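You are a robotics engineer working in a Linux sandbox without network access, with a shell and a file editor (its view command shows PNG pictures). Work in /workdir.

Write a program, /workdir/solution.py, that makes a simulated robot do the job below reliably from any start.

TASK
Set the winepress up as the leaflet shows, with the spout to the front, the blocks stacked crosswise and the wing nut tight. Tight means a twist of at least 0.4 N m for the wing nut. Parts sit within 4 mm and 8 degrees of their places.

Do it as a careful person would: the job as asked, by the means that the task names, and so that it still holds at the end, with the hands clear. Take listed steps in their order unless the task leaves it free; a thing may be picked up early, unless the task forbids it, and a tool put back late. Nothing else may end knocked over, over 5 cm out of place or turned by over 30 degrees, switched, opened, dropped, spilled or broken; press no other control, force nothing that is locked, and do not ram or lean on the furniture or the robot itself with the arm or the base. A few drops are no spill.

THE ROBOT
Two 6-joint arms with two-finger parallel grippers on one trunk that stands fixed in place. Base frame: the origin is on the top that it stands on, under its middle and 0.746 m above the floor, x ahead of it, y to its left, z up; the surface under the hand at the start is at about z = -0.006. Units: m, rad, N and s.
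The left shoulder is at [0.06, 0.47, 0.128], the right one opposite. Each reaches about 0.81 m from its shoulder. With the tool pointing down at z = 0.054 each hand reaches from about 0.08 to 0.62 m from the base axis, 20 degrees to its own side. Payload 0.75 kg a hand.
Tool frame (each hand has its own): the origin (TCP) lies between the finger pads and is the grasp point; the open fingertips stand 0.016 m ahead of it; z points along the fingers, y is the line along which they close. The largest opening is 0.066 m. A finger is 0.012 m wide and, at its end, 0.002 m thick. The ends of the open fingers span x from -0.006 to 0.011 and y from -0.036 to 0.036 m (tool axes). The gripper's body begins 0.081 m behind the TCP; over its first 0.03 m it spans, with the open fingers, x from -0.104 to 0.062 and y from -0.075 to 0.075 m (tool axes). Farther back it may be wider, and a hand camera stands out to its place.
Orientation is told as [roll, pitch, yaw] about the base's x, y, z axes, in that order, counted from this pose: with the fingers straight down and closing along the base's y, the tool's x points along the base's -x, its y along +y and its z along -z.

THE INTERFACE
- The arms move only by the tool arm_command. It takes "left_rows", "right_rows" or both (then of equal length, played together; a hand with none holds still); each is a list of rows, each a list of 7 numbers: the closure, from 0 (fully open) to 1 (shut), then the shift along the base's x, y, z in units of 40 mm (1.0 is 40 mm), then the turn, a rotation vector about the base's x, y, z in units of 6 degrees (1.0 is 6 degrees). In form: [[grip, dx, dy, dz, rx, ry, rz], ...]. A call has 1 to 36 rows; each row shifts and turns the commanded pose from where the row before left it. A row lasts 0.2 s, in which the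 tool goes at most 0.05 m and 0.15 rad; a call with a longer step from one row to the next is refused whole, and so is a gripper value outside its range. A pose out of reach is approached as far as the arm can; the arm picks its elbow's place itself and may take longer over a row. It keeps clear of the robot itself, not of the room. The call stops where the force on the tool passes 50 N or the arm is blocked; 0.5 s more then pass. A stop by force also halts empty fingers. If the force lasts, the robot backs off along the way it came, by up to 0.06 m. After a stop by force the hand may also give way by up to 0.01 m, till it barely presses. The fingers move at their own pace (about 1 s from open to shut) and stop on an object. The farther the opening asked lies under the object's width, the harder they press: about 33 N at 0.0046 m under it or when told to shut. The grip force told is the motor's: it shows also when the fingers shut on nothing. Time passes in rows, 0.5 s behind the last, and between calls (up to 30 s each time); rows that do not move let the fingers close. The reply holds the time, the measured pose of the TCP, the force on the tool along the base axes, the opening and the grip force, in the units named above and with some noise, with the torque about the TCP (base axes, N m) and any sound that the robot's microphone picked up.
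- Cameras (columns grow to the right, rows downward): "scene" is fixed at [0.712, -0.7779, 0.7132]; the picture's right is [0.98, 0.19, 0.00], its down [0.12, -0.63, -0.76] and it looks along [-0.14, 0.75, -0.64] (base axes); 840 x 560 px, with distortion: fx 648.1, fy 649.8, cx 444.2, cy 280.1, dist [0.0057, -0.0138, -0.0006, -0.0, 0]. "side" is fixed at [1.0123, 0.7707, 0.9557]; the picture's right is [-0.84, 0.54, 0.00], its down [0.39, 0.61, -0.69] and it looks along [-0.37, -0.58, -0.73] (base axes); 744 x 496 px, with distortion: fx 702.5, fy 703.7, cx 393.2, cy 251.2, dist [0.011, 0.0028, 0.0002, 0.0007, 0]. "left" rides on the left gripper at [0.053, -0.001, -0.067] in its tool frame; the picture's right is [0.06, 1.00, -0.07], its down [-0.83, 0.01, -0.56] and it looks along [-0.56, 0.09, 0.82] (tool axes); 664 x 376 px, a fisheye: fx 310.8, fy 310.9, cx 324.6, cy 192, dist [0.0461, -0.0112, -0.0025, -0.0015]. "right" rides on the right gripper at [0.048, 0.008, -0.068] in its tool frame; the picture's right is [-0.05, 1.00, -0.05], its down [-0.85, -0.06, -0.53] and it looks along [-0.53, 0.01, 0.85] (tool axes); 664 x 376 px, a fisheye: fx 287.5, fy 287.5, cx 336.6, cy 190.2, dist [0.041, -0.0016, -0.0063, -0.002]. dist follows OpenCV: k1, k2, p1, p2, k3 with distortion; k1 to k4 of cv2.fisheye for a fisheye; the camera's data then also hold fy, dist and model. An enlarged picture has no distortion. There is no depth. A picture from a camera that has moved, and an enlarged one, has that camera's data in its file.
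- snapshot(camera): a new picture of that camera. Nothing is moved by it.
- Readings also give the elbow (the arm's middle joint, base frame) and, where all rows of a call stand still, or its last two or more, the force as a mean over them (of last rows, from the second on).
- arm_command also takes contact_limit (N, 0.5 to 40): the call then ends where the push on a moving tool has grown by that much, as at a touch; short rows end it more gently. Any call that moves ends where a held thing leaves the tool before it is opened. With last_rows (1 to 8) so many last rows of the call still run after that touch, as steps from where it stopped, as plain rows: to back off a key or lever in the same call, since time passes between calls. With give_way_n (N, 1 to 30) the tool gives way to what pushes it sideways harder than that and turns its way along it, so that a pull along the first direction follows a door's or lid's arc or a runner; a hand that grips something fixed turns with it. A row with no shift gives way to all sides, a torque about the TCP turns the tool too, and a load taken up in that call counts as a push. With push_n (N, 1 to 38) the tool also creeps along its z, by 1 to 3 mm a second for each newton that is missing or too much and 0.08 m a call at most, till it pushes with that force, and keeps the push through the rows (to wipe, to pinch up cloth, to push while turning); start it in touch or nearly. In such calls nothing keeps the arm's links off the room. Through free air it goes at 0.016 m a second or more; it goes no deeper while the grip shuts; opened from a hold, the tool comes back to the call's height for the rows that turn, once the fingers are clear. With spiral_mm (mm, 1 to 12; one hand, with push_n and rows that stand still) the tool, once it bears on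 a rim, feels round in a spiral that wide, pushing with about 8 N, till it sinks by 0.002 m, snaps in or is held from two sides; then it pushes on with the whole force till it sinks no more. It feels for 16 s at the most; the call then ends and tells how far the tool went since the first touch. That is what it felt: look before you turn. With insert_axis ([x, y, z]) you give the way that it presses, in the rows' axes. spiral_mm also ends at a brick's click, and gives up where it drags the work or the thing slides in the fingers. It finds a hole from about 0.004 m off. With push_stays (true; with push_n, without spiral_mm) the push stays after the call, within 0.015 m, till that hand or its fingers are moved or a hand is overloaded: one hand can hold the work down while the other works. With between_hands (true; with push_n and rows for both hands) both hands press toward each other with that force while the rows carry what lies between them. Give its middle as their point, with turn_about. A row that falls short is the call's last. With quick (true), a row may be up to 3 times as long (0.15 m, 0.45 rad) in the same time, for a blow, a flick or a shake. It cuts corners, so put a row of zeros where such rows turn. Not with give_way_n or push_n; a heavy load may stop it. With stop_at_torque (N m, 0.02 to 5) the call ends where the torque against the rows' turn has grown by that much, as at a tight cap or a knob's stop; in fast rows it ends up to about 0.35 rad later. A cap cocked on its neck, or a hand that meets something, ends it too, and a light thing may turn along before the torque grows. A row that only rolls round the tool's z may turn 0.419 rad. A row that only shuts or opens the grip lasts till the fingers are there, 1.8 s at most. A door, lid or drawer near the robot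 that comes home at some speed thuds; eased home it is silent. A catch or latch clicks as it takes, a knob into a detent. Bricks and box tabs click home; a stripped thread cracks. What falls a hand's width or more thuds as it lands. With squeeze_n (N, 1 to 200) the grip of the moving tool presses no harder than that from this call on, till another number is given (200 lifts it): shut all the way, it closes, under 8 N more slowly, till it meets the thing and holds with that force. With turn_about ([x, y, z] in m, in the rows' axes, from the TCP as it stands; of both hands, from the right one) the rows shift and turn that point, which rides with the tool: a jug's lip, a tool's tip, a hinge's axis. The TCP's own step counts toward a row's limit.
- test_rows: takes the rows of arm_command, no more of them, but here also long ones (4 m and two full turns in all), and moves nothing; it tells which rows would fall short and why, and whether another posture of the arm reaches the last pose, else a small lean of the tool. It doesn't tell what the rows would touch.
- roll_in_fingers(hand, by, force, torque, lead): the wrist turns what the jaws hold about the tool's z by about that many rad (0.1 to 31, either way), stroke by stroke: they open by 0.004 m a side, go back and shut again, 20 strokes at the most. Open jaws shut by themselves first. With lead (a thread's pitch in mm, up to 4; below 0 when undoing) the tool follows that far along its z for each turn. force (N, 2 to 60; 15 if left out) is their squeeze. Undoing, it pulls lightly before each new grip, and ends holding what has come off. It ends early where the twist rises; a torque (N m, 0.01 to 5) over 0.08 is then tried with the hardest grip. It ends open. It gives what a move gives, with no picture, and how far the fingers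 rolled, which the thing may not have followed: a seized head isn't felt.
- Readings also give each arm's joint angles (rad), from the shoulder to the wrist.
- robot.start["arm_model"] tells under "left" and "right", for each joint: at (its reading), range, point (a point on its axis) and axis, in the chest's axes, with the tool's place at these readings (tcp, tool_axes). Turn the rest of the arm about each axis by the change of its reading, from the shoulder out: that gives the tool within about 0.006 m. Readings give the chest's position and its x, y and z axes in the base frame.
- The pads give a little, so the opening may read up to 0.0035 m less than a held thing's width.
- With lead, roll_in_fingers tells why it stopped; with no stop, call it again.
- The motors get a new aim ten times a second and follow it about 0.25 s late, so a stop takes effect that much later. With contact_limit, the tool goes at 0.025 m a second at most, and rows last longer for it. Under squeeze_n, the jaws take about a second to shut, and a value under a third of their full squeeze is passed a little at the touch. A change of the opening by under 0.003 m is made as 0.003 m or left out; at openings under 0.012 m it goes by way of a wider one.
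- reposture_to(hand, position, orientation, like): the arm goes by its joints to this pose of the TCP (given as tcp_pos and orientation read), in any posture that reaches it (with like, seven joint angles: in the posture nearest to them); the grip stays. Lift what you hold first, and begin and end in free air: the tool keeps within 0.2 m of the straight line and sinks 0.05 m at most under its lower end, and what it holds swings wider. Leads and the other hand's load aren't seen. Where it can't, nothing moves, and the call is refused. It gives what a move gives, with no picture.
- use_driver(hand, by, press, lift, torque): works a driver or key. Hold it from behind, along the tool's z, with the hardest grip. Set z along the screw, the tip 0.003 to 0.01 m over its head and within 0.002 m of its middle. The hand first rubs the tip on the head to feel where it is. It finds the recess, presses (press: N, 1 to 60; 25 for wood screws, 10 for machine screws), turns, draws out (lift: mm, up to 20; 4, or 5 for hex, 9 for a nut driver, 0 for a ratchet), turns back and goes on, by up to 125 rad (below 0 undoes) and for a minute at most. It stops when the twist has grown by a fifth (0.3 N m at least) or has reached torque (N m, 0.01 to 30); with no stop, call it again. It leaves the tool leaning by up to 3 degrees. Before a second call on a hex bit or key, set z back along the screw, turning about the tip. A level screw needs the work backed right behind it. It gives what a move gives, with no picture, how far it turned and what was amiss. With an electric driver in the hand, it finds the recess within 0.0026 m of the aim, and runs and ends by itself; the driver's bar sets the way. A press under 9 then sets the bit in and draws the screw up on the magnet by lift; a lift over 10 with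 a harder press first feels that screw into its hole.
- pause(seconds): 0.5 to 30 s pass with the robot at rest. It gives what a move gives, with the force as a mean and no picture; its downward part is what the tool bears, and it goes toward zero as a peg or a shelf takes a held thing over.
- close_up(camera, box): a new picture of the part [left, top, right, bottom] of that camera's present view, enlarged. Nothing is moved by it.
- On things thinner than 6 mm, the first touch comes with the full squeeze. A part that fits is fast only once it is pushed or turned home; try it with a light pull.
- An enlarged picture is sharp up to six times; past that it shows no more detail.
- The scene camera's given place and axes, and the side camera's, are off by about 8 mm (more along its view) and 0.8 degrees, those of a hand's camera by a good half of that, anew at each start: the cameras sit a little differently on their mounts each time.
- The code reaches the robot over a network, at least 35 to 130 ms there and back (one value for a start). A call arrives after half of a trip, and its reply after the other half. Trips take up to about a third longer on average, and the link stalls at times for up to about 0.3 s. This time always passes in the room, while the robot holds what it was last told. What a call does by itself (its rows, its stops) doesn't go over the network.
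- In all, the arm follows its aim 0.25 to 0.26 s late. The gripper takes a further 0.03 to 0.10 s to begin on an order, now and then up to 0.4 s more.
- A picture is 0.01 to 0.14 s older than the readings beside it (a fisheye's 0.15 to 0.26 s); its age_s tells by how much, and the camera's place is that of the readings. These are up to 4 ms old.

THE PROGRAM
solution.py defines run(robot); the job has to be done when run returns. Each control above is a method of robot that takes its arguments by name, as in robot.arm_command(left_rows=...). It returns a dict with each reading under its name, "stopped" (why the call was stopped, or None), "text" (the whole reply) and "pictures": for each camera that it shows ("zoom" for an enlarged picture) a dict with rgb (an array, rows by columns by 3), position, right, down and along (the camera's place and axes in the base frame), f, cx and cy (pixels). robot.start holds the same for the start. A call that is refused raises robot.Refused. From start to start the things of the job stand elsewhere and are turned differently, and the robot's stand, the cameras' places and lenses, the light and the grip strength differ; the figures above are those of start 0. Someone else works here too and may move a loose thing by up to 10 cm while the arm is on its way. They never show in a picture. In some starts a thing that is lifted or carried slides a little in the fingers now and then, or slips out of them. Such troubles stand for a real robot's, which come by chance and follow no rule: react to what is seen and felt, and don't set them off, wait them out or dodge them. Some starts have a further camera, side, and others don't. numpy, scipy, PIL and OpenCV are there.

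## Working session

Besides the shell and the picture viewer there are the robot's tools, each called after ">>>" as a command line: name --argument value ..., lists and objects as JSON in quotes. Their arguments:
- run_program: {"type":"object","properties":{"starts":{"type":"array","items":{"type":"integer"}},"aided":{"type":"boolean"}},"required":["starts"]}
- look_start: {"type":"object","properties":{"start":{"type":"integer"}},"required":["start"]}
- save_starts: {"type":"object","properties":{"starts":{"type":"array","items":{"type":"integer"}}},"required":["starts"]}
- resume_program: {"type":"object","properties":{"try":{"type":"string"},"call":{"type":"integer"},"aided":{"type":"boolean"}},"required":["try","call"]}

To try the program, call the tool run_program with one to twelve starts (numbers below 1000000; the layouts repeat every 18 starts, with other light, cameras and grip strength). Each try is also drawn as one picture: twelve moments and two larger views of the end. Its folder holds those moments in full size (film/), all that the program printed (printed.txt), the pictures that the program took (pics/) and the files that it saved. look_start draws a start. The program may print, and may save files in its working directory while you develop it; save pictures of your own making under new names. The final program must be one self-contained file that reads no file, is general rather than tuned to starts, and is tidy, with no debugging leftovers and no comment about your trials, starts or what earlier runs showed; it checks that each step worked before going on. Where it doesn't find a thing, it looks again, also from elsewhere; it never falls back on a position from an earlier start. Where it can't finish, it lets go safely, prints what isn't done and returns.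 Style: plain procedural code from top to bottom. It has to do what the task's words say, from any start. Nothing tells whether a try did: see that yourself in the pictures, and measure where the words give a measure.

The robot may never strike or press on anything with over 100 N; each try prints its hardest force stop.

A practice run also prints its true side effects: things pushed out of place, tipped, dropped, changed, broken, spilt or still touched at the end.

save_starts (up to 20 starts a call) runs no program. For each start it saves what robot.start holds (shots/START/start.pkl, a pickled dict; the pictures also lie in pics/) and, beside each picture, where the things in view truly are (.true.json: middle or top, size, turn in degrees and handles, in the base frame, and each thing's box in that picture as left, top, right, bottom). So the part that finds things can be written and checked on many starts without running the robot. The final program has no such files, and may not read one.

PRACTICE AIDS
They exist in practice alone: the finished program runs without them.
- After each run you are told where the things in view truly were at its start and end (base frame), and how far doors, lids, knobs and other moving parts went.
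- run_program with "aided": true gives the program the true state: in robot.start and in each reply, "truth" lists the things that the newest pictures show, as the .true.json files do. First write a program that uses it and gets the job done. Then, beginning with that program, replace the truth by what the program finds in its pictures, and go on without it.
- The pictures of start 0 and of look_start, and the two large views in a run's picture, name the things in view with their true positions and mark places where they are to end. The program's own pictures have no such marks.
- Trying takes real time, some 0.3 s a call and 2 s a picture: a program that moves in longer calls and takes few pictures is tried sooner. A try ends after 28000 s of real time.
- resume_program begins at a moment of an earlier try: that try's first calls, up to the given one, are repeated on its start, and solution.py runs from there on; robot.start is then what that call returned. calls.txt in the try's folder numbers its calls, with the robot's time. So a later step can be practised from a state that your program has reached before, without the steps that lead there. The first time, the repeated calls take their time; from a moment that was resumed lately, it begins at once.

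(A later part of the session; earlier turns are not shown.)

```bash
cd /workdir && export OMP_NUM_THREADS=1 OPENBLAS_NUM_THREADS=1; W=215 ./lg 032_start30 0 2000 'STEP|TQ|WIND|JUMP|TURN|FAIL'; python3 tmp/t22.py 032_start30
```

```text
c788 STEP (322.0, [0.481, -0.027, 0.202], -111.0, [0.498, -0.033], 0, 'bl(-1,-22 y-0) bl(-1,20 y-0) bl(-21,1 y-90) bl(20,1 y90) pl(1,1 y173) nu(0,0 y-38)')
c788 STEP tighten
c797 TURN nut 0.0
c806 TQ 0.49 roll -16 tilt 41 [0.1 0.4 0.4] (313.0, [0.481, -0.027, 0.202], -111.0, [0.498, -0.033], 0, 'bl(-1,-22 y-0) bl(-1,20 y-0) bl(-21,1 y-90) bl(20,1 y90) pl(0,0 y173) nu(0,0 y-47)')
c809 TQ 0.34 roll -10 tilt 41 [1.4 0.2 2.0 ] (306.0, [0.481, -0.027, 0.202], -111.0, [0.498, -0.033], 0, 'bl(-1,-22 y-0) bl(-1,20 y-0) bl(-21,1 y-90) bl(20,1 y90) pl(0,0 y173) nu(0,0 y-54)')
c813 TQ 0.46 roll -2 tilt 42 [2.0 2.2 9.6] (304.0, [0.481, -0.027, 0.202], -111.0, [0.498, -0.033], 0, 'bl(-1,-22 y-0) bl(-1,20 y-0) bl(-21,1 y-90) bl(20,1 y90) pl(0,0 y173) nu(0,0 y-56)')
c816 TQ 0.47 roll 4 tilt 42 [1.9 2.0 11.8] (300.0, [0.481, -0.027, 0.202], -111.0, [0.498, -0.033], 0, 'bl(-1,-22 y-0) bl(-1,20 y-0) bl(-21,1 y-90) bl(20,1 y90) pl(0,0 y172) nu(0,0 y-60)')
c819 TQ 0.66 roll 9 tilt 42 [1.6 1.7 13.5] (296.0, [0.481, -0.027, 0.202], -111.0, [0.498, -0.033], 0, 'bl(-1,-22 y-0) bl(-1,20 y-0) bl(-21,1 y-90) bl(19,1 y90) pl(0,0 y172) nu(0,0 y-64)')
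c822 TQ 0.65 roll 14 tilt 43 [1.0 0.8 15.4] (293.0, [0.48, -0.027, 0.202], -111.0, [0.497, -0.033], 0, 'bl(-1,-21 y-0) bl(-1,21 y-0) bl(-21,2 y-90) bl(19,2 y90) pl(0,1 y172) nu(0,0 y-67)')
c825 TQ 0.64 roll 19 tilt 43 [0.2 -0.8 16.7] (291.0, [0.478, -0.026, 0.203], -111.0, [0.496, -0.033], 1, 'bl(-2,-21 y-0) bl(-1,20 y-0) bl(-22,0 y-90) bl(19,1 y90) pl(-0,-0 y172) nu(-0,-1 y-69)')
c828 TQ 0.52 roll 24 tilt 43 [-0.7 -2.6 17.9] (290.0, [0.476, -0.025, 0.204], -111.0, [0.495, -0.032], 1, 'bl(-2,-22 y-1) bl(-1,20 y-0) bl(-21,-0 y-90) bl(19,1 y90) pl(-0,-1 y172) nu(0,-2 y-70)')
c831 TQ 0.63 roll 29 tilt 42 [-2.0 -3.6 18.5] (288.0, [0.472, -0.023, 0.204], -111.0, [0.493, -0.031], 3, 'bl(-2,-22 y-1) bl(-0,19 y-0) bl(-22,-1 y-90) bl(20,0 y89) pl(0,-2 y172) nu(0,-4 y-72)')
c834 TQ 0.46 roll 34 tilt 42 [-3.2 -6.5 19.4] (287.0, [0.47, -0.022, 0.205], -111.0, [0.492, -0.031], 3, 'bl(-2,-23 y-1) bl(-1,19 y-0) bl(-21,-2 y-90) bl(19,-1 y89) pl(-0,-3 y172) nu(-1,-5 y-73)')
c837 TQ 0.69 roll 39 tilt 41 [-5.5 -8.4 19.7] (286.0, [0.466, -0.021, 0.206], -111.0, [0.489, -0.03], 5, 'bl(-3,-22 y-1) bl(-1,19 y-0) bl(-22,-2 y-91) bl(18,-1 y89) pl(0,-4 y172) nu(-0,-6 y-74)')
c840 FAILED Traceback (most recent call last):
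 log('STEP',tighten(),rel()); stand_by('left',[over_nut('right',0)])
c840 PRINT FAILED Trouble('the nut has not turned with the fingers')
313.0 0.49 [-0.45  3.64 -1.16  0.55 -0.5   0.49] [ 2.02 -2.94 -1.39  0.31 -0.52 -0.13]
306.0 0.34 [-0.64  1.67  1.35  0.11 -0.09  0.34] [ 0.45 -1.34 -1.81  0.1  -0.2  -0.26]
304.0 0.46 [-0.59  2.34  1.8   0.22 -0.05  0.46] [ 0.82 -1.41 -2.48  0.15 -0.27 -0.35]
300.0 0.47 [-0.99  3.87  2.67  0.34 -0.08  0.47] [ 0.85 -2.73 -3.92  0.27 -0.46 -0.16]
296.0 0.66 [-1.39  1.69  3.22  0.56 -1.07  0.66] [ 2.08 -5.05 -2.29  0.29 -0.83 -0.15]
293.0 0.65 [-0.52  8.57  2.59  0.52 -0.23  0.65] [ 3.58 -4.41 -6.74  0.26 -0.52 -0.36]
291.0 0.64 [ 0.06  8.29  4.81  0.52 -0.82  0.64] [ 5.82 -5.56 -7.51  0.04 -0.53 -0.48]
290.0 0.52 [ 0.74  9.58  3.15  0.43 -0.06  0.52] [ 5.14 -3.17 -7.82  0.04 -0.22 -0.52]
288.0 0.63 [ 1.29  9.82  5.03  0.71 -0.17  0.63] [ 6.32 -3.17 -9.05  0.08 -0.36 -0.56]
287.0 0.46 [2.3  9.06 3.86 0.46 0.16 0.46] [ 6.55 -0.79 -8.11 -0.16  0.09 -0.77]
286.0 0.69 [ 2.86  9.95  4.64  0.68 -0.24  0.69] [ 8.8  -1.56 -8.94 -0.22  0.01 -1.05]
```

```bash
cd /workdir && export OMP_NUM_THREADS=1 OPENBLAS_NUM_THREADS=1; cat > tmp/ed1.py <<'E'
exec(open('dev/ed.py').read())
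redef('over_nut','''
def over_nut(hand, roll, swing=0.0, back=0.0):
    """The tool astride the nut's hub, as upright as its reach allows.

    It is rolled clockwise about its own axis, swung clockwise about the spindle and drawn back by so much.
    """
    centre, tilts = place("nut")[:3, 3] + 0.025 * scale() * Z, np.arange(46) * DEG
    poses = frame(centre) @ pointing(bearing(hand, centre) - swing, tilts)
    return poses[(strain(joints_for(hand, poses), 0.6) + 100 * tilts).argmin()] @ about(Z, roll) @ frame((-0.002, 0, -back))
''')
redef('watch_nut','''
def sees_nut(hand, *further):
    """Whether the nut has turned with the fingers. It also learns whether the press has."""
    loosen(["nut"], [0.0002, 0.0002, 0.0002, 0.004, 0.004, 0.1])
    loosen(stack(), [0.001, 0.001, 0, 0.002, 0.002, 0.03])
    return follow(["stand"], views_of("stand", hand, *further, radius=0.2)).get("nut", 0) >= GOOD_MATCH
''')
redef('wind','''
def wind(hand, seated):
    """Turns the nut through one stroke, with the open fingers against both wings. Gives the torques felt.

    A free nut is spun by the wrist until it seats. For a seated one the whole hand swings round the spindle, so that
    the fingers do not climb the wings. That ends at twice the torque asked or where the whole press turns.
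    """
    swing = -25 * DEG * seated
    first = (bearing(hand, place("nut")[:3, 3]) - swing - heading(place("nut")) + 15 * DEG) % np.pi - 160 * DEG
    if seated:
        step, limit, stroke = 5 * DEG, 2 * TIGHT, [(first + PLAY, angle) for angle in np.linspace(swing, -swing, 11)]
    else:
        step, limit, stroke = 14 * DEG, SEATED, [(angle, 0) for angle in np.arange(first + PLAY, 160 * DEG, 14 * DEG)]
    drive(hand, route(hand, [read_joints(hand), joints_for(hand, over_nut(hand, first, swing, OVER_WINGS))], 0.03))
    settle(hand, over_nut(hand, first, swing, 0.04), 0.003, 0.005)
    settle(hand, over_nut(hand, first, swing), 0.0015)
    before, torques = place("stand"), []
    for roll, swing in stroke:
        glide(hand, over_nut(hand, roll, swing), 0.05)
        state["belief"]["nut"] = nudged(place("nut"), -step * bool(torques) * np.array([0, 0, PITCH, 0, 0, 1]))
        torques.append((motor_torques(hand) - torque_bounds(hand, read_joints(hand))[1])[5])
        astray = norm(difference(tool(hand), over_nut(hand, roll, swing))[:3]) > 0.009 or seated and not sees_nut(hand, "scene")
        if astray or torques[-1] > limit or abs(difference(place("stand"), before)[5]) > 7 * DEG:
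            break
    glide(hand, over_nut(hand, roll - PLAY, swing))
    glide(hand, over_nut(hand, roll - PLAY, swing, OVER_WINGS))
    if not sees_nut(hand, other(hand), "scene"):
        raise Trouble("the nut has not turned with the fingers")
    return torques
''')
sub('        wind(hand, torques)\n','        torques = wind(hand, torques[-1] > SEATED)\n')
sub('travel(hand, over_nut(hand, 0, OVER_WINGS))','travel(hand, over_nut(hand, 0, 0, OVER_WINGS))')
E
python3 tmp/ed1.py; sed -i "s/for x in _nt(s))/for x in r),int(s)/" dev/hooks.py
sed -i "s/,OVER_WINGS)/,0,OVER_WINGS)/g; s/watch_nut/sees_nut/g; s/mm(difference(tool(h),over_nut(h,read_joints(h)\[5\])))\[:3\]/mm(difference(tool(h)@frame([.002,0,0]),raised(place('nut'),.025*scale())))[:3]/" dev/e10.py
python3 dev/resume.py 024_start30 step_tighten dev/e10.py
```

```text
resume at call 787
```

>>> resume_program --try "024_start30" --call 787 --aided true

```text
start 30: the program ran to its end; ended at 1404 s after 19 calls; force stops 0; side effects: none; picture: runs/033_start30/film.png
truly, at the start (base frame, m): winepress stand middle [0.554, -0.023, 0.11], turned -107.0 degrees; juice pan middle [0.403, -0.363, 0.02], turned 12.0 degrees; pulp basket middle [0.451, 0.172, 0.043], turned -88.0 degrees; half moon board middle [0.631, -0.229, 0.021], turned 155.0 degrees; half moon board middle [0.58, -0.422, 0.017], turned -29.0 degrees; press block middle [0.615, 0.153, 0.017], turned 11.0 degrees; press block middle [0.565, 0.229, 0.017], turned 5.0 degrees; press block middle [0.576, 0.267, 0.017], turned 4.0 degrees; press block middle [0.571, 0.322, 0.017], turned 147.0 degrees; pressure plate middle [0.445, 0.368, 0.018], turned 158.0 degrees; wing nut middle [0.641, -0.127, 0.023],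 turned 120.0 degrees; yellow t-shirt middle [0.382, 0.719, 0.027], its own corners (two of the hem, then the upper outer ends) [[0.46, 0.73, -0.003], [0.389, 0.716, -0.003], [0.325, 0.813, -0.004], [0.442, 0.646, -0.004]], the middle of its top edge [0.297, 0.735, 0.0], 21% lying open; winepress leaflet middle [0.2, -0.045, 0.128], turned 89.0 degrees; winepress work board middle [0.526, -0.003, 0.001], turned 94.0 degrees
truly, at the end (base frame, m): winepress stand middle [0.498, -0.033, 0.11], turned -111.0 degrees; juice pan middle [0.469, -0.022, 0.053], turned -109.0 degrees; pulp basket middle [0.48, -0.026, 0.079], turned 73.0 degrees; half moon board middle [0.472, -0.049, 0.112], turned -111.0 degrees; half moon board middle [0.49, -0.004, 0.112], turned 69.0 degrees; press block middle [0.461, -0.018, 0.136], turned -111.0 degrees; press block middle [0.5, -0.033, 0.136], turned -111.0 degrees; press block middle [0.475, -0.046, 0.155], turned -21.0 degrees; press block middle [0.489, -0.007, 0.155], turned 159.0 degrees; pressure plate middle [0.481, -0.028, 0.175], turned 62.0 degrees; wing nut middle [0.481, -0.027, 0.202], turned -160.0 degrees; winepress work board middle [0.526, -0.003, 0.001], turned 94.0 degrees; winepress leaflet middle [0.2, -0.045, 0.128], turned 89.0 degrees
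  r = _umath_linalg.det(a, signature=signature)
FAILED LinAlgError('SVD did not converge')
```

```bash
cd /workdir && export OMP_NUM_THREADS=1 OPENBLAS_NUM_THREADS=1; W=125 ./lg 033_start30 0 2000 'TQ|WIND|JUMP|TURN|FAIL'; W=215 ./lg 033_start30 0 2000 'STEP'
```

```text
c797 TURN nut 0.0
c806 WIND left 35 0 gap -0.5 yaw 20 [(0.202, -160.0, 0)] [([0.498, -0.033], -111.0, 0)] pa(-0,-0 y2) ba(-0,-1 y-176) mo(-1,0 
c806 FAILED Traceback (most recent call last):
c806 PRINT FAILED LinAlgError('SVD did not converge')
c788 STEP (322.0, [0.481, -0.027, 0.202], -111.0, [0.498, -0.033], 0, 'bl(-1,-22 y-0) bl(-1,20 y-0) bl(-21,1 y-90) bl(20,1 y90) pl(1,1 y173) nu(0,0 y-38)')
c788 STEP tighten
 log('STEP',tighten(),rel()); stand_by('left',[over_nut('right',0)])
```

```bash
cd /workdir && export OMP_NUM_THREADS=1 OPENBLAS_NUM_THREADS=1; cat > tmp/ed1.py <<'E'
exec(open('dev/ed.py').read())
sub('np.arange(46) * DEG','np.arange(60) * DEG')
sub('''def drive(hand, path):
    """Follows joint angles, a row each. The aim leads every joint by what it takes to overcome its friction."""
''','''def check_reach(hand, within):
    if not np.all(within):
        raise Trouble(f"out of the {hand} arm's reach")


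def drive(hand, path):
    """Follows joint angles, a row each. The aim leads every joint by what it takes to overcome its friction."""
    check_reach(hand, np.isfinite(path))
''')
sub('''    if not (within[within.argmax():].all() and np.abs(np.diff([read_joints(hand), *path], axis=0)).max() < 0.7):
        raise Trouble(f"out of the {hand} arm's reach")
''','''    check_reach(hand, within[within.argmax():].all() and np.abs(np.diff([read_joints(hand), *path], axis=0)).max() < 0.7)
''')
sub('''    if not np.isfinite(strain(end, spare=0)):
        raise Trouble(f"out of the {hand} arm's reach")
''','''    check_reach(hand, np.isfinite(strain(end, spare=0)))
''')
sub('''in steps that move the tool by about a stride."""
''','''in steps that move the tool by about a stride."""
    check_reach(hand, np.isfinite(corners))
''')
E
python3 tmp/ed1.py; python3 dev/resume.py 024_start30 step_tighten dev/e10.py
```

```text
resume at call 787
```

>>> resume_program --try "024_start30" --call 787 --aided true

```text
start 30: the program ran to its end; ended at 1459 s after 56 calls; force stops 0; side effects: none; picture: runs/034_start30/film.png
truly, at the start (base frame, m): winepress stand middle [0.554, -0.023, 0.11], turned -107.0 degrees; juice pan middle [0.403, -0.363, 0.02], turned 12.0 degrees; pulp basket middle [0.451, 0.172, 0.043], turned -88.0 degrees; half moon board middle [0.631, -0.229, 0.021], turned 155.0 degrees; half moon board middle [0.58, -0.422, 0.017], turned -29.0 degrees; press block middle [0.615, 0.153, 0.017], turned 11.0 degrees; press block middle [0.565, 0.229, 0.017], turned 5.0 degrees; press block middle [0.576, 0.267, 0.017], turned 4.0 degrees; press block middle [0.571, 0.322, 0.017], turned 147.0 degrees; pressure plate middle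 [0.445, 0.368, 0.018], turned 158.0 degrees; wing nut middle [0.641, -0.127, 0.023], turned 120.0 degrees; yellow t-shirt middle [0.382, 0.719, 0.027], its own corners (two of the hem, then the upper outer ends) [[0.46, 0.73, -0.003], [0.389, 0.716, -0.003], [0.325, 0.813, -0.004], [0.442, 0.646, -0.004]], the middle of its top edge [0.297, 0.735, 0.0], 21% lying open; winepress leaflet middle [0.2, -0.045, 0.128], turned 89.0 degrees; winepress work board middle [0.526, -0.003, 0.001], turned 94.0 degrees
truly, at the end (base frame, m): winepress stand middle [0.505, -0.023, 0.11], turned -122.0 degrees; juice pan middle [0.479, -0.006, 0.053], turned -119.0 degrees; pulp basket middle [0.49, -0.012, 0.079], turned 62.0 degrees; half moon board middle [0.478, -0.034, 0.112], turned -122.0 degrees; half moon board middle [0.504, 0.007, 0.112], turned 58.0 degrees; press block middle [0.473, -0.001, 0.136], turned -122.0 degrees; press block middle [0.508, -0.024, 0.136], turned -122.0 degrees; press block middle [0.481, -0.031, 0.155], turned -32.0 degrees; press block middle [0.502, 0.004, 0.155], turned 148.0 degrees; pressure plate middle [0.49, -0.014, 0.175], turned 51.0 degrees; wing nut middle [0.49, -0.014, 0.202], turned 162.0 degrees; winepress work board middle [0.526, -0.003, 0.001], turned 94.0 degrees; winepress leaflet middle [0.2, -0.045, 0.128], turned 89.0 degrees
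FAILED Trouble("out of the left arm's reach")
```

```bash
cd /workdir && export OMP_NUM_THREADS=1 OPENBLAS_NUM_THREADS=1; W=112 ./lg 034_start30 0 2000 'TQ|WIND|JUMP|TURN|FAIL'; W=215 ./lg 034_start30 0 2000 'STEP'
```

```text
c797 TURN nut 0.0
c806 WIND left 41 0 gap -0.5 yaw 23 [(0.202, -157.0, 0)] [([0.498, -0.033], -111.0, 0)] pa(-0,-0 y2) ba(-0,-1 y-
c816 TQ 0.13 roll -22 tilt 46 [-2.8 -3.1 2.2] (308.0, [0.481, -0.027, 0.202], -111.0, [0.498, -0.033], 0, 'bl(-1
c819 TQ 0.09 roll -14 tilt 44 [-3.1 -2.9 2.0 ] (304.0, [0.481, -0.027, 0.202], -111.0, [0.498, -0.033], 0, 'bl(-
c822 TQ 0.14 roll -7 tilt 43 [-4.1 -2.4 1.6] (299.0, [0.481, -0.027, 0.202], -111.0, [0.498, -0.033], 0, 'bl(-1,
c825 TQ 0.20 roll 2 tilt 42 [-4.0 -2.1 -0.8] (294.0, [0.481, -0.027, 0.202], -111.0, [0.498, -0.033], 0, 'bl(-1,
c828 TQ 0.18 roll 9 tilt 42 [-2.2 -2.8 1.2] (293.0, [0.485, -0.021, 0.203], -116.0, [0.501, -0.029], 0, 'bl(-2,-
c831 TQ 0.26 roll 17 tilt 41 [-2.5 -2.4 1.6] (289.0, [0.485, -0.021, 0.202], -116.0, [0.501, -0.029], 0, 'bl(-2,
c834 TQ 0.34 roll 24 tilt 41 [-2.8 -2.1 1.6] (284.0, [0.485, -0.021, 0.202], -116.0, [0.501, -0.029], 0, 'bl(-2,
c837 JUMP stand [5.0 6.7 -0.0 -0.0 0.0 -5.7]
c837 TQ 0.21 roll 33 tilt 42 [-1.3 -2.9 3.2] (284.0, [0.49, -0.014, 0.202], -122.0, [0.505, -0.023], 0, 'bl(-2,-
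c842 WIND left 13 9 14 20 18 26 34 21 1 gap -0.5 yaw -18 [(0.202, 162.0, 0)] [([0.505, -0.023], -122.0, 0)] pa(-
c843 FAILED Traceback (most recent call last):
c843 PRINT FAILED Trouble("out of the left arm's reach")
c788 STEP (322.0, [0.481, -0.027, 0.202], -111.0, [0.498, -0.033], 0, 'bl(-1,-22 y-0) bl(-1,20 y-0) bl(-21,1 y-90) bl(20,1 y90) pl(1,1 y173) nu(0,0 y-38)')
c788 STEP tighten
 log('STEP',tighten(),rel()); stand_by('left',[over_nut('right',0)])
```

```bash
cd /workdir && export OMP_NUM_THREADS=1 OPENBLAS_NUM_THREADS=1; python3 - <<'E'
s=open('/workdir/dev/e10.py').read()
s=s[:s.index("    _r=reach_to")]+'''    _p=pinches; WIDTHS['stand']=[.0116,.017]
    globals()['pinches']=lambda w:[(*foot,a+180,0) for foot,a in zip(swept((85,12),LEGS*DEG),LEGS)] if w=='stand' else _p(w)
    for _ in range(2):
        if reach_to('left',0)>.59: slide_stand(*sliding((np.array([.44,.05,0])-place('stand')[:3,3])*[1,1,0]))
    log('STEP reach',reach_to('left',0),rel())
    log('STEP',tighten(),rel())
    for _ in range(2): unwind('left')
    log('STEP',tighten(),rel())
'''
open('/workdir/dev/e10.py','w').write(s)
E
python3 dev/resume.py 024_start30 step_tighten dev/e10.py
```

```text
resume at call 787
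```

>>> resume_program --try "024_start30" --call 787 --aided true

```text
start 30: the program ran to its end; ended at 1417 s after 26 calls; force stops 0; side effects: none; picture: runs/035_start30/film.png
truly, at the start (base frame, m): winepress stand middle [0.554, -0.023, 0.11], turned -107.0 degrees; juice pan middle [0.403, -0.363, 0.02], turned 12.0 degrees; pulp basket middle [0.451, 0.172, 0.043], turned -88.0 degrees; half moon board middle [0.631, -0.229, 0.021], turned 155.0 degrees; half moon board middle [0.58, -0.422, 0.017], turned -29.0 degrees; press block middle [0.615, 0.153, 0.017], turned 11.0 degrees; press block middle [0.565, 0.229, 0.017], turned 5.0 degrees; press block middle [0.576, 0.267, 0.017], turned 4.0 degrees; press block middle [0.571, 0.322, 0.017], turned 147.0 degrees; pressure plate middle [0.445, 0.368, 0.018], turned 158.0 degrees; wing nut middle [0.641, -0.127, 0.023], turned 120.0 degrees; yellow t-shirt middle [0.382, 0.719, 0.027], its own corners (two of the hem, then the upper outer ends) [[0.46, 0.73, -0.003], [0.389, 0.716, -0.003], [0.325, 0.813, -0.004], [0.442, 0.646, -0.004]], the middle of its top edge [0.297, 0.735, 0.0], 21% lying open; winepress leaflet middle [0.2, -0.045, 0.128], turned 89.0 degrees; winepress work board middle [0.526, -0.003, 0.001], turned 94.0 degrees
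truly, at the end (base frame, m): winepress stand middle [0.458, 0.038, 0.11], turned -109.0 degrees; juice pan middle [0.429, 0.048, 0.053], turned -107.0 degrees; pulp basket middle [0.441, 0.045, 0.079], turned 75.0 degrees; half moon board middle [0.433, 0.021, 0.112], turned -109.0 degrees; half moon board middle [0.45, 0.066, 0.112], turned 71.0 degrees; press block middle [0.421, 0.052, 0.136], turned -109.0 degrees; press block middle [0.461, 0.037, 0.136], turned -109.0 degrees; press block middle [0.436, 0.024, 0.155], turned -19.0 degrees; press block middle [0.449, 0.063, 0.155], turned 161.0 degrees; pressure plate middle [0.441, 0.043, 0.175], turned 64.0 degrees; wing nut middle [0.441, 0.043, 0.202], turned -147.0 degrees; winepress work board middle [0.526, -0.003, 0.001], turned 94.0 degrees; winepress leaflet middle [0.2, -0.045, 0.128], turned 89.0 degrees
FAILED Trouble("out of the left arm's reach")
```

```bash
cd /workdir && export OMP_NUM_THREADS=1 OPENBLAS_NUM_THREADS=1; W=112 ./lg 035_start30 0 2000 'TQ|WIND|JUMP|TURN|FAIL|SLID'; W=215 ./lg 035_start30 0 2000 'STEP'
```

```text
c809 SLID 0.5 left [-42.0 77.0 0.0 0.0 0.0 0.] miss [2.0 -7.0 -0.0 -0.0 0.0 2.] [([0.458, 0.038], -109.0, 0)]
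c813 FAILED Traceback (most recent call last):
c813 PRINT FAILED Trouble("out of the left arm's reach")
c788 STEP (322.0, [0.481, -0.027, 0.202], -111.0, [0.498, -0.033], 0, 'bl(-1,-22 y-0) bl(-1,20 y-0) bl(-21,1 y-90) bl(20,1 y90) pl(1,1 y173) nu(0,0 y-38)')
c810 STEP reach 0.5728748325486296 (322.0, [0.441, 0.043, 0.202], -109.0, [0.458, 0.038], 0, 'bl(-1,-21 y-0) bl(-0,21 y-0) bl(-21,2 y-90) bl(20,2 y90) pl(1,1 y173) nu(1,1 y-38)')
c810 STEP tighten
 log('STEP',tighten(),rel())
```

```bash
cd /workdir && export OMP_NUM_THREADS=1 OPENBLAS_NUM_THREADS=1; cat > tmp/ed1.py <<'E'
exec(open('dev/ed.py').read())
sub('''bearing(hand, centre) - swing, tilts)
''','''bearing(hand, centre) - swing, tilts) @ frame(-back * Z)
''')
sub('@ frame((-0.002, 0, -back))','@ frame(-0.002 * X)')
sub('+ 15 * DEG) % np.pi - 160 * DEG','- 25 * DEG) % np.pi - 120 * DEG')
sub('np.arange(first + PLAY, 160 * DEG, 14 * DEG)','np.arange(first + PLAY, 150 * DEG, 14 * DEG)')
E
python3 tmp/ed1.py; python3 dev/fake.py 12 0; python3 dev/resume.py 024_start30 step_tighten dev/e10.py
```

```text
12 stR52 paR45 baL52 (6.1) moR52 (5.3) >L45 (5.3) moR45 (4.6) >L45 blL45 >R45 blL45 >R45 blL52 blL45 <pl5> plL52 (inf) point nuR45 OK 391 moves 45s
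0 stR52 paR45 baL45 moR45 moR52 blL45 (4.0) blL52 >R45 blL52 blL37 plL61 nuR45 OK 355 moves 80s
resume at call 787
```

>>> resume_program --try "024_start30" --call 787 --aided true

```text
start 30: the program ran to its end; ended at 1742 s after 235 calls; force stops 0; side effects: none; picture: runs/036_start30/film.png
truly, at the start (base frame, m): winepress stand middle [0.554, -0.023, 0.11], turned -107.0 degrees; juice pan middle [0.403, -0.363, 0.02], turned 12.0 degrees; pulp basket middle [0.451, 0.172, 0.043], turned -88.0 degrees; half moon board middle [0.631, -0.229, 0.021], turned 155.0 degrees; half moon board middle [0.58, -0.422, 0.017], turned -29.0 degrees; press block middle [0.615, 0.153, 0.017], turned 11.0 degrees; press block middle [0.565, 0.229, 0.017], turned 5.0 degrees; press block middle [0.576, 0.267, 0.017], turned 4.0 degrees; press block middle [0.571, 0.322, 0.017], turned 147.0 degrees; pressure plate middle [0.445, 0.368, 0.018], turned 158.0 degrees; wing nut middle [0.641, -0.127, 0.023], turned 120.0 degrees; yellow t-shirt middle [0.382, 0.719, 0.027], its own corners (two of the hem, then the upper outer ends) [[0.46, 0.73, -0.003], [0.389, 0.716, -0.003], [0.325, 0.813, -0.004], [0.442, 0.646, -0.004]], the middle of its top edge [0.297, 0.735, 0.0], 21% lying open; winepress leaflet middle [0.2, -0.045, 0.128], turned 89.0 degrees; winepress work board middle [0.526, -0.003, 0.001], turned 94.0 degrees
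truly, at the end (base frame, m): winepress stand middle [0.453, 0.04, 0.109], turned -119.0 degrees; juice pan middle [0.427, 0.056, 0.052], turned -116.0 degrees; pulp basket middle [0.437, 0.052, 0.078], turned 66.0 degrees; half moon board middle [0.426, 0.029, 0.111], turned -118.0 degrees; half moon board middle [0.449, 0.071, 0.112], turned 62.0 degrees; press block middle [0.419, 0.061, 0.135], turned -118.0 degrees; press block middle [0.455, 0.041, 0.135], turned -118.0 degrees; press block middle [0.429, 0.031, 0.154], turned -28.0 degrees; press block middle [0.448, 0.067, 0.154], turned 152.0 degrees; pressure plate middle [0.437, 0.048, 0.174], turned 54.0 degrees; wing nut middle [0.436, 0.048, 0.202], turned 153.0 degrees; winepress leaflet middle [0.2, -0.045, 0.128], turned 89.0 degrees; winepress work board middle [0.526, -0.002, 0.001], turned 94.0 degrees
```

```bash
cd /workdir && export OMP_NUM_THREADS=1 OPENBLAS_NUM_THREADS=1; W=112 ./lg 036_start30 0 2000 'TQ|WIND|JUMP|TURN|FAIL|SLID'; W=215 ./lg 036_start30 0 2000 'STEP'
```

```text
c813 SLID 0.5 left [-42.0 77.0 0.0 0.0 0.0 0.] miss [1.0 -6.0 -0.0 0.0 0.0 2.] [([0.458, 0.038], -109.0, 0)]
c822 TURN nut 0.0
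c834 WIND left 19 32 0 gap -0.6 yaw 19 [(0.202, -161.0, 0)] [([0.458, 0.038], -109.0, 0)] pa(-1,-1 y3) ba(-1,-1 
c841 TQ 0.17 roll -8 tilt 23 [0.3 -2.1 2.8] (308.0, [0.44, 0.044, 0.202], -109.0, [0.458, 0.038], 0, 'bl(-1,-21 
c844 TQ 0.32 roll -2 tilt 22 [0.2 -2.1 2.9] (303.0, [0.44, 0.044, 0.202], -109.0, [0.458, 0.038], 0, 'bl(-1,-21 
c847 TQ 0.47 roll 4 tilt 22 [-0.1 -2.2 2.4] (298.0, [0.44, 0.044, 0.202], -109.0, [0.457, 0.038], 0, 'bl(-2,-20 
c850 TQ 0.39 roll 10 tilt 21 [-0.5 -2.2 2.2] (295.0, [0.436, 0.043, 0.202], -111.0, [0.453, 0.037], 0, 'bl(-2,-2
c853 TQ 0.50 roll 16 tilt 21 [-0.7 -2.2 1.8] (291.0, [0.436, 0.044, 0.202], -112.0, [0.453, 0.037], 0, 'bl(-1,-2
c856 TQ 0.54 roll 21 tilt 20 [-2.3 -2.2 0.0 ] (286.0, [0.436, 0.044, 0.202], -112.0, [0.453, 0.037], 0, 'bl(-1,-
c859 TQ 0.62 roll 27 tilt 20 [-3.1 -1.8 -0.9] (281.0, [0.436, 0.044, 0.202], -112.0, [0.453, 0.037], 0, 'bl(-1,-
c862 TQ 0.63 roll 32 tilt 19 [-3.8 -1.3 -1.0 ] (277.0, [0.436, 0.044, 0.202], -112.0, [0.453, 0.037], 0, 'bl(-1,
c865 TQ 0.61 roll 38 tilt 19 [-3.7 -1.1 -0.9] (272.0, [0.437, 0.045, 0.202], -113.0, [0.453, 0.038], 0, 'bl(-3,-
c868 TQ 0.39 roll 45 tilt 22 [1.9 -2.5 7.5] (271.0, [0.439, 0.049, 0.202], -116.0, [0.455, 0.041], 0, 'bl(-2,-21
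c873 WIND left 17 32 47 39 50 54 62 63 61 39 1 gap -0.5 yaw -25 [(0.202, 155.0, 0)] [([0.455, 0.041], -116.0, 0)
c897 WIND undone (167.0, [0.439, 0.048, 0.203], -116.0, [0.455, 0.04], 0, 'bl(-0,-22 y1) bl(-2,20 y2) bl(-20,1 y
c917 WIND undone (345.0, [0.439, 0.048, 0.204], -116.0, [0.455, 0.04], 0, 'bl(-0,-22 y1) bl(-2,20 y2) bl(-20,1 y
c922 TURN nut 0.0
c944 WIND left -3 1 4 2 -1 -0 6 2 -0 3 -1 3 4 -1 0 gap 0.4 yaw -137 [(0.203, 43.0, 0)] [([0.455, 0.04], -116.0, 
c966 WIND left -11 4 1 -6 1 2 4 2 1 -3 -1 7 8 0 gap -0.4 yaw 51 [(0.203, -129.0, 0)] [([0.455, 0.04], -116.0, 0)
c979 WIND left 7 11 33 0 gap -0.5 yaw 23 [(0.202, -157.0, 0)] [([0.455, 0.04], -116.0, 0)] pa(-1,-1 y3) ba(-2,-1
c986 TQ 0.21 roll -10 tilt 21 [-0.7 -2.6 0.7] (318.0, [0.439, 0.048, 0.202], -116.0, [0.455, 0.04], 0, 'bl(-1,-2
c989 TQ 0.19 roll -5 tilt 21 [-0.8 -2.5 1.2] (313.0, [0.439, 0.048, 0.202], -116.0, [0.455, 0.04], 0, 'bl(-1,-21
c992 TQ 0.25 roll 1 tilt 20 [-1.1 -2.4 1.0 ] (308.0, [0.439, 0.048, 0.202], -116.0, [0.455, 0.04], 0, 'bl(-1,-21
c995 TQ 0.27 roll 7 tilt 20 [-1.7 -2.3 1.0 ] (303.0, [0.438, 0.048, 0.202], -116.0, [0.455, 0.04], 0, 'bl(-1,-22
c998 TQ 0.38 roll 12 tilt 20 [-2.0 -2.2 1.2] (299.0, [0.438, 0.048, 0.202], -116.0, [0.455, 0.04], 0, 'bl(-1,-22
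c1001 TQ 0.45 roll 18 tilt 18 [-2.9 -2.2 0.6] (295.0, [0.435, 0.046, 0.202], -117.0, [0.452, 0.039], 1, 'bl(-1,-
c1004 TQ 0.49 roll 24 tilt 19 [-3.0 -1.9 0.9] (290.0, [0.435, 0.046, 0.202], -117.0, [0.452, 0.039], 1, 'bl(-1,-
c1007 TQ 0.67 roll 29 tilt 19 [-2.9 -1.7 1.1] (285.0, [0.435, 0.046, 0.202], -117.0, [0.452, 0.039], 1, 'bl(-1,-
c1010 TQ 0.69 roll 34 tilt 20 [-2.4 -1.4 2.1] (281.0, [0.437, 0.048, 0.202], -117.0, [0.453, 0.04], 0, 'bl(-1,-2
c1013 TQ 0.80 roll 40 tilt 21 [-1.6 -2.0 2.7] (277.0, [0.436, 0.048, 0.202], -118.0, [0.453, 0.04], 1, 'bl(-3,-2
c1016 TQ 0.91 roll 46 tilt 22 [-1.4 -1.9 3.1] (272.0, [0.436, 0.048, 0.202], -118.0, [0.453, 0.04], 1, 'bl(-3,-2
c1021 WIND left 21 19 25 27 38 45 49 67 69 80 91 1 gap -0.6 yaw -26 [(0.202, 153.0, 1)] [([0.453, 0.04], -119.0,
c788 STEP (322.0, [0.481, -0.027, 0.202], -111.0, [0.498, -0.033], 0, 'bl(-1,-22 y-0) bl(-1,20 y-0) bl(-21,1 y-90) bl(20,1 y90) pl(1,1 y173) nu(0,0 y-38)')
c814 STEP reach 0.5719085199261138 (322.0, [0.44, 0.044, 0.202], -109.0, [0.458, 0.038], 0, 'bl(-1,-21 y-0) bl(-1,20 y1) bl(-21,0 y-89) bl(19,2 y90) pl(1,1 y173) nu(0,-1 y-38)')
c814 STEP tighten
c874 STEP True (271.0, [0.439, 0.049, 0.202], -116.0, [0.455, 0.041], 0, 'bl(-2,-21 y-1) bl(-1,21 y0) bl(-22,2 y-91) bl(19,2 y89) pl(-0,0 y172) nu(-0,0 y-89)')
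c917 STEP tighten
c1022 STEP True (272.0, [0.436, 0.048, 0.202], -119.0, [0.453, 0.04], 1, 'bl(-2,-22 y1) bl(-2,20 y1) bl(-21,1 y-89) bl(20,2 y91) pl(1,0 y173) nu(1,-0 y-88)')
```

```bash
cd /workdir && export OMP_NUM_THREADS=1 OPENBLAS_NUM_THREADS=1; python3 - <<'E'
s=open('/workdir/dev/e10.py').read()
s=s[:s.index("    _p=pinches")]+'''    log('STEP',tighten(),rel())
'''
open('/workdir/dev/e11.py','w').write(s)
E
python3 dev/resume.py 024_start30 step_tighten dev/e11.py
```

```text
resume at call 787
```

>>> resume_program --try "024_start30" --call 787 --aided true

```text
start 30: the program ran to its end; ended at 1460 s after 63 calls; force stops 0; side effects: none; picture: runs/037_start30/film.png
truly, at the start (base frame, m): winepress stand middle [0.554, -0.023, 0.11], turned -107.0 degrees; juice pan middle [0.403, -0.363, 0.02], turned 12.0 degrees; pulp basket middle [0.451, 0.172, 0.043], turned -88.0 degrees; half moon board middle [0.631, -0.229, 0.021], turned 155.0 degrees; half moon board middle [0.58, -0.422, 0.017], turned -29.0 degrees; press block middle [0.615, 0.153, 0.017], turned 11.0 degrees; press block middle [0.565, 0.229, 0.017], turned 5.0 degrees; press block middle [0.576, 0.267, 0.017], turned 4.0 degrees; press block middle [0.571, 0.322, 0.017], turned 147.0 degrees; pressure plate middle [0.445, 0.368, 0.018], turned 158.0 degrees; wing nut middle [0.641, -0.127, 0.023], turned 120.0 degrees; yellow t-shirt middle [0.382, 0.719, 0.027], its own corners (two of the hem, then the upper outer ends) [[0.46, 0.73, -0.003], [0.389, 0.716, -0.003], [0.325, 0.813, -0.004], [0.442, 0.646, -0.004]], the middle of its top edge [0.297, 0.735, 0.0], 21% lying open; winepress leaflet middle [0.2, -0.045, 0.128], turned 89.0 degrees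; winepress work board middle [0.526, -0.003, 0.001], turned 94.0 degrees
truly, at the end (base frame, m): winepress stand middle [0.497, -0.032, 0.11], turned -113.0 degrees; juice pan middle [0.469, -0.019, 0.053], turned -111.0 degrees; pulp basket middle [0.48, -0.023, 0.079], turned 71.0 degrees; half moon board middle [0.471, -0.046, 0.112], turned -113.0 degrees; half moon board middle [0.491, -0.002, 0.112], turned 67.0 degrees; press block middle [0.462, -0.015, 0.136], turned -114.0 degrees; press block middle [0.5, -0.032, 0.136], turned -113.0 degrees; press block middle [0.474, -0.043, 0.155], turned -24.0 degrees; press block middle [0.49, -0.005, 0.155], turned 157.0 degrees; pressure plate middle [0.481, -0.025, 0.175], turned 59.0 degrees; wing nut middle [0.48, -0.025, 0.202], turned 161.0 degrees; winepress work board middle [0.526, -0.002, 0.001], turned 94.0 degrees; winepress leaflet middle [0.2, -0.045, 0.128], turned 89.0 degrees
```

```bash
cd /workdir && export OMP_NUM_THREADS=1 OPENBLAS_NUM_THREADS=1; W=112 ./lg 037_start30 0 2000 'TQ|WIND|JUMP|TURN|FAIL|SLID'; W=215 ./lg 037_start30 0 2000 'STEP'; for s in 56 57; do W=170 ./lg 030_start$s 0 2000 'SITS|PRINT|SLID|STEP' | cut -d' ' -f1,3- | uniq -f1 | grep -v "STEP"| tail -32; done
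```

```text
c794 TURN nut 0.0
c809 WIND right -8 27 0 gap -0.7 yaw 23 [(0.202, -157.0, 0)] [([0.498, -0.033], -111.0, 0)] pa(-1,-1 y2) ba(-0,-
c817 TQ -0.06 roll -101 tilt 34 [1.3 -1.2 -1.0 ] (314.0, [0.481, -0.027, 0.202], -111.0, [0.498, -0.033], 0, 'bl
c820 TQ 0.25 roll -96 tilt 34 [1.1 -1.6 0.1] (311.0, [0.481, -0.027, 0.202], -111.0, [0.498, -0.033], 0, 'bl(-1,
c823 TQ 0.36 roll -89 tilt 33 [1.1 -1.5 -0.3] (306.0, [0.481, -0.027, 0.202], -111.0, [0.498, -0.033], 0, 'bl(-1
c826 TQ 0.48 roll -82 tilt 32 [1.0 -1.5 -0.1] (301.0, [0.481, -0.027, 0.202], -111.0, [0.498, -0.033], 0, 'bl(-1
c829 TQ 0.43 roll -75 tilt 32 [0.8 -1.6 -0.0 ] (296.0, [0.481, -0.027, 0.202], -111.0, [0.498, -0.033], 0, 'bl(-
c832 TQ 0.58 roll -69 tilt 32 [0.7 -1.8 0.1] (291.0, [0.481, -0.026, 0.202], -111.0, [0.498, -0.033], 0, 'bl(-2,
c835 TQ 0.56 roll -63 tilt 32 [0.6 -1.9 0.3] (287.0, [0.481, -0.026, 0.202], -111.0, [0.498, -0.033], 0, 'bl(-2,
c838 TQ 0.63 roll -55 tilt 33 [-0.1 -2.6 1.7] (284.0, [0.48, -0.025, 0.202], -113.0, [0.497, -0.032], 0, 'bl(-2,
c841 TQ 0.73 roll -49 tilt 33 [-0.2 -2.3 1.2] (280.0, [0.481, -0.024, 0.203], -113.0, [0.498, -0.032], 0, 'bl(-3
c844 TQ 0.80 roll -42 tilt 35 [-0.7 -2.3 1.5] (274.0, [0.484, -0.022, 0.203], -113.0, [0.499, -0.031], 1, 'bl(-3
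c849 WIND right -6 25 36 48 43 58 56 63 73 80 1 gap -0.6 yaw -18 [(0.202, 161.0, 0)] [([0.497, -0.032], -113.0, 
c788 STEP (322.0, [0.481, -0.027, 0.202], -111.0, [0.498, -0.033], 0, 'bl(-1,-22 y-0) bl(-1,20 y-0) bl(-21,1 y-90) bl(20,1 y90) pl(1,1 y173) nu(0,0 y-38)')
c788 STEP tighten
c850 STEP True (274.0, [0.48, -0.025, 0.202], -113.0, [0.497, -0.032], 0, 'bl(-2,-21 y-1) bl(-1,21 y0) bl(-22,1 y-90) bl(19,1 y89) pl(-0,1 y172) nu(0,-0 y-86)')
c264 m
c264 Mishap: no free way for the left arm.
c264 m
c264 Mishap: no free way for the left arm.
c264 m
c320 False m 1 [-0.6 -2.6 -0.3 -0.1 -0.2 0.2] | m 1 true [-2.5 1.7 90.7] y-180 t0 err [0.3 -0.3 -0.8] y0 t0
c320 True m 2 [0.2 -1.5 0.1 -0.7 -0.2 0.0 ] | m 2 true [-2.0 0.2 90.7] y0 t0 err [0.7 0.1 -0.8] y0 t1
c359 True m 1 [-1.1 1.0 -0.4 -0.4 -0.2 0.3] | m 1 true [1.3 0.4 90.7] y-180 t0 err [0.1 0.3 -0.8] y0 t0
c359 True m 2 [-0.4 -1.2 0.1 -0.8 -0.3 -0.2] | m 2 true [0.2 0.5 90.7] y0 t0 err [-1.0 0.2 -0.8] y-0 t1
c359 lower
c390 True b 3 [1.5 1.1 0.1 0.1 -0.6 0.0 ] | b 3 true [-0.4 -22.9 119.5] y-180 t0 err [1.0 0.4 -0.8] y0 t1
c422 True b 4 [0.2 -0.6 -0.1 0.1 -0.4 0.3] | b 4 true [-0.3 20.4 119.5] y0 t0 err [-0.3 0.6 -0.9] y0 t0
c422 True b 3 [1.3 0.9 -0.0 -0.0 0.0 0.0 ] | b 3 true [-0.4 -22.9 119.5] y-180 t0 err [0.8 0.5 -0.9] y0 t0
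c422 upper
c451 True b 2 [0.3 -0.6 -0.1 -0.5 -0.2 -0.1] | b 2 true [20.1 -0.4 138.5] y90 t0 err [0.2 0.3 -1.0 ] y-0 t1
c499 True b 1 [0.2 0.7 -0.0 -0.8 -0.4 0.6] | b 1 true [-20.1 -0.3 138.5] y-90 t0 err [-0.1 -0.1 -0.9] y1 t1
c499 True b 2 [0.2 -0.8 -0.0 -0.8 -0.4 -0.0 ] | b 2 true [20.1 -0.4 138.5] y90 t0 err [0.1 0.4 -0.9] y-0 t1
c499 plate
c506 Mishap: the plate is not where it was.
c517 plate
c554 True plate [-0.0 0.1 -0.3 0.0 0.0 -0.4] | plate true [-0.2 -0.8 157.1] y-40 t0 err [0.3 0.8 -0.7] y-20 t0
c554 nut
c573 Mishap: out of the right arm's reach.
c573 nut
c617 True nut [0.0 -0.2 -0.3 0.1 0.1 0.0 ] | nut true [0.1 0.1 187.8] y-30 t0 err [-0.4 -0.1 -0.6] y0 t0
c617 tighten
c630 Mishap: the left arm stopped: stopped in row 17 (left hand): the held thing left the tool; the commanded pose is now the measured one.
c632 tighten
c642 Mishap: the stand is not where it was.
c642 tighten
c665 0.3 left [-20.0 130.0 0.0 0.0 0.0 0.] miss [-6.0 -21.0 0.0 -0.0 -0.0 1.] [([0.413, 0.228], 120.0, 0)] pa(-2,2 y-0) ba(-3,1 y-180) mo(-2,0 y179) mo(-2,1 y-1) bl(
c988 The winepress is set up and its wing nut is tight.
c227 Mishap: the fingers did not close on the b.
c229 lower
c286 True b 1 [1.1 0.5 -0.1 0.1 0.0 0.4] | b 1 true [2.2 22.9 124.0 ] y1 t0 err [-1.1 -0.5 0.9] y-1 t0
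c361 Mishap: the m does not go down to its place.
c361 lower
c402 True m 2 [-0.8 0.1 0.0 0.0 -0.3 -0.2] | m 2 true [-0.6 -0.7 94.0 ] y180 t0 err [-0.3 0.9 0.9] y-0 t0
c436 False m 1 [2.6 -0.5 -0.2 -0.2 0.3 -1.0 ] | m 1 true [3.5 -1.0 94.0 ] y-1 t0 err [-0.9 0.5 0.7] y0 t0
c436 True m 2 [0.9 -0.1 -0.1 0.1 -0.4 -0.9] | m 2 true [1.4 -0.2 94.0 ] y179 t0 err [-0.7 0.0 0.8] y0 t0
c476 True m 1 [-0.9 0.2 -0.3 -0.1 -0.3 -0.0 ] | m 1 true [-0.4 -0.2 94.0 ] y0 t0 err [-0.6 0.5 0.9] y-0 t0
c476 True m 2 [1.0 0.8 -0.0 0.0 -0.3 -0.8] | m 2 true [1.4 0.7 94.0 ] y-179 t0 err [-0.5 0.8 0.8] y-2 t0
c506 True b 2 [0.1 -0.8 -0.1 -0.1 0.0 0.4] | b 2 true [0.1 21.1 124.0 ] y1 t0 err [-0.0 0.2 1.0 ] y-1 t0
c514 Mishap: the fingers did not close on the b.
c516 lower
c526 Mishap: the fingers did not close on the b.
c527 lower
c536 Mishap: the fingers did not close on the b.
c537 lower
c542 Mishap: the b is not where it was.
c553 lower
c588 True b 3 [-0.2 0.0 -0.1 0.1 -0.0 0.0 ] | b 3 true [0.9 -22.0 124.0 ] y1 t0 err [-1.0 0.1 1.0 ] y-1 t0
c588 True b 2 [-0.0 -0.9 -0.1 0.1 0.0 0.6] | b 2 true [0.1 21.1 124.0 ] y1 t0 err [-0.2 0.1 1.0 ] y-0 t0
c588 upper
c621 True b 4 [1.4 0.3 -0.2 -0.1 -0.3 0.5] | b 4 true [24.0 -0.2 144.0 ] y91 t0 err [-0.6 0.5 1.0 ] y-1 t0
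c652 True b 1 [0.8 -0.5 -0.2 -0.1 -0.4 -0.2] | b 1 true [-21.1 -0.9 144.0 ] y90 t0 err [-0.3 0.4 1.0 ] y-0 t0
c652 True b 4 [1.5 0.6 -0.2 -0.1 -0.3 0.7] | b 4 true [24.0 -0.2 144.0 ] y91 t0 err [-0.6 0.7 1.0 ] y-0 t0
c652 plate
c687 True plate [-0.4 -0.1 -0.3 -0.1 0.1 0.0 ] | plate true [-0.0 -1.0 163.5] y143 t0 err [-0.4 0.9 1.4] y-38 t0
c687 nut
c718 True nut [0.0 -0.0 -1.1 0.0 -0.1 -0.3] | nut true [1.0 -0.0 196.] y75 t0 err [-1.0 -0.0 0.6] y-0 t0
c718 tighten
c746 0.2 left [-10.0 210.0 0.0 0.0 0.0 0.] miss [-9.0 -16.0 -0.0 0.0 0.0 -3.] [([0.399, 0.218], 1.0, 0)] pa(0,-1 y-0) ba(1,-3 y-6) mo(-1,-2 y-1) mo(0,-2 y180) bl(0,-
c1033 Not done: the upper bs in place.
```

```bash
cd /workdir; for s in 54 56 57 58 59; do echo $s; grep -E "SLID|WIND" runs/030_start$s/log.txt | tail -n +2 | sed -E 's/^(c[0-9]+) t[0-9]+ (SLID|WIND).*( [0-9-]+ gap| miss).* pa\(/\1 \2\3 pa(/' | sed 's/ nu(.*//' | awk '{k=$0; sub(/.* pa/,"",k); a[NR]=$0} END{print a[1]; print a[NR-2]; print a[NR-1]; print a[NR]}' | cut -c1-190; done
```

```text
54
c456 SLID miss pa(0,-1 y-0) ba(-0,-2 y-0) mo(0,-2 y-179) mo(1,-1 y-0) bl(-1,-22 y-179) bl(-0,19 y180) bl(-20,-1 y90) bl(21,-3 y-89) pl(1,-1 y17)
c736 WIND 1 gap pa(0,-1 y-0) ba(-0,-2 y-0) mo(0,-2 y180) mo(1,-1 y-0) bl(-1,-22 y-179) bl(-0,19 y180) bl(-20,-1 y90) bl(21,-3 y-90) pl(-0,-1 y17)
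c748 WIND 25 gap pa(0,-1 y-0) ba(-0,-2 y-0) mo(0,-2 y180) mo(1,-1 y-0) bl(-1,-22 y-179) bl(-0,19 y180) bl(-20,-1 y90) bl(21,-3 y-90) pl(-0,-1 y17)
c795 WIND 87 gap pa(1,-0 y-0) ba(0,-2 y-0) mo(1,-2 y-0) mo(1,-1 y180) bl(-0,-22 y180) bl(1,19 y179) bl(-20,0 y89) bl(22,-2 y-91) pl(0,-0 y16)
56
c665 SLID miss pa(-2,2 y-0) ba(-3,1 y-180) mo(-2,0 y179) mo(-2,1 y-1) bl(-2,-22 y179) bl(-3,21 y-0) bl(-22,-0 y-90) bl(17,0 y89) pl(-1,2 y-41)
c927 WIND -3 gap pa(-2,2 y-0) ba(-3,1 y-180) mo(-2,0 y179) mo(-2,1 y-1) bl(-2,-22 y179) bl(-3,21 y-0) bl(-22,-0 y-90) bl(17,0 y89) pl(-1,2 y-41)
c948 WIND 25 gap pa(-2,2 y-0) ba(-3,1 y-180) mo(-2,0 y179) mo(-2,1 y-1) bl(-2,-22 y179) bl(-3,21 y-0) bl(-22,-0 y-90) bl(17,0 y89) pl(-2,1 y-41)
c983 WIND 81 gap pa(-2,1 y-1) ba(-3,0 y179) mo(-2,0 y179) mo(-2,1 y-1) bl(-3,-23 y179) bl(-3,21 y-1) bl(-22,-0 y-90) bl(17,-1 y89) pl(-2,-1 y-41)
57
c746 SLID miss pa(0,-1 y-0) ba(1,-3 y-6) mo(-1,-2 y-1) mo(0,-2 y180) bl(0,-25 y-0) bl(1,18 y1) bl(-19,-4 y90) bl(22,-3 y90) pl(-0,-1 y142)
c979 WIND 2 gap pa(1,-1 y1) ba(1,-3 y-5) mo(-0,-2 y0) mo(0,-3 y-179) bl(1,-25 y1) bl(1,18 y1) bl(-19,-4 y91) bl(23,-3 y91) pl(0,-1 y143)
c997 WIND 19 gap pa(1,-1 y1) ba(1,-3 y-5) mo(-0,-2 y0) mo(0,-2 y-179) bl(1,-25 y1) bl(1,18 y1) bl(-19,-4 y91) bl(22,-3 y91) pl(0,-1 y143)
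c1028 WIND 89 gap pa(1,-1 y1) ba(1,-2 y-5) mo(1,-2 y0) mo(1,-2 y-179) bl(1,-25 y1) bl(1,18 y1) bl(-19,-4 y91) bl(23,-3 y91) pl(1,-1 y143)
58
c576 SLID miss pa(1,2 y-0) ba(1,2 y-179) mo(1,2 y-179) mo(1,2 y1) bl(-0,-19 y180) bl(-1,24 y-179) bl(-20,1 y90) bl(22,3 y-89) pl(-1,2 y76)
c857 WIND 6 gap pa(1,1 y-0) ba(1,2 y-179) mo(1,2 y-179) mo(2,2 y1) bl(-0,-19 y180) bl(-1,24 y-179) bl(-20,1 y90) bl(22,3 y-90) pl(-1,2 y76)
c867 WIND 26 gap pa(1,2 y-0) ba(1,2 y-179) mo(1,2 y-179) mo(2,2 y1) bl(-1,-19 y-179) bl(-1,24 y-179) bl(-21,1 y90) bl(22,3 y-89) pl(-1,2 y77)
c902 WIND 92 gap pa(0,1 y-0) ba(1,2 y-179) mo(1,1 y1) mo(1,2 y-179) bl(-1,-19 y-179) bl(-1,24 y-179) bl(-20,0 y91) bl(22,2 y-89) pl(-2,1 y77)
59
c567 WIND -1 gap pa(1,-1 y0) ba(1,1 y-1) mo(-1,-0 y4) mo(-1,1 y-176) bl(-1,-21 y1) bl(-1,21 y-180) bl(-21,-0 y-90) bl(20,-1 y90) pl(-1,1 y-158)
c842 WIND 1 gap pa(1,0 y0) ba(0,1 y-1) mo(-1,-0 y4) mo(-1,1 y-176) bl(-1,-21 y0) bl(-1,21 y-180) bl(-21,-0 y-90) bl(20,0 y90) pl(-1,1 y-158)
c861 WIND 19 gap pa(1,0 y0) ba(0,1 y-1) mo(-1,-0 y4) mo(-1,1 y-176) bl(-1,-21 y0) bl(-1,21 y-180) bl(-21,-0 y-90) bl(20,0 y90) pl(-1,1 y-158)
c901 WIND 91 gap pa(1,0 y0) ba(0,1 y-1) mo(-1,0 y3) mo(-1,1 y-177) bl(-2,-21 y0) bl(-1,21 y-180) bl(-22,1 y-91) bl(20,-1 y89) pl(-1,1 y-160)
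```

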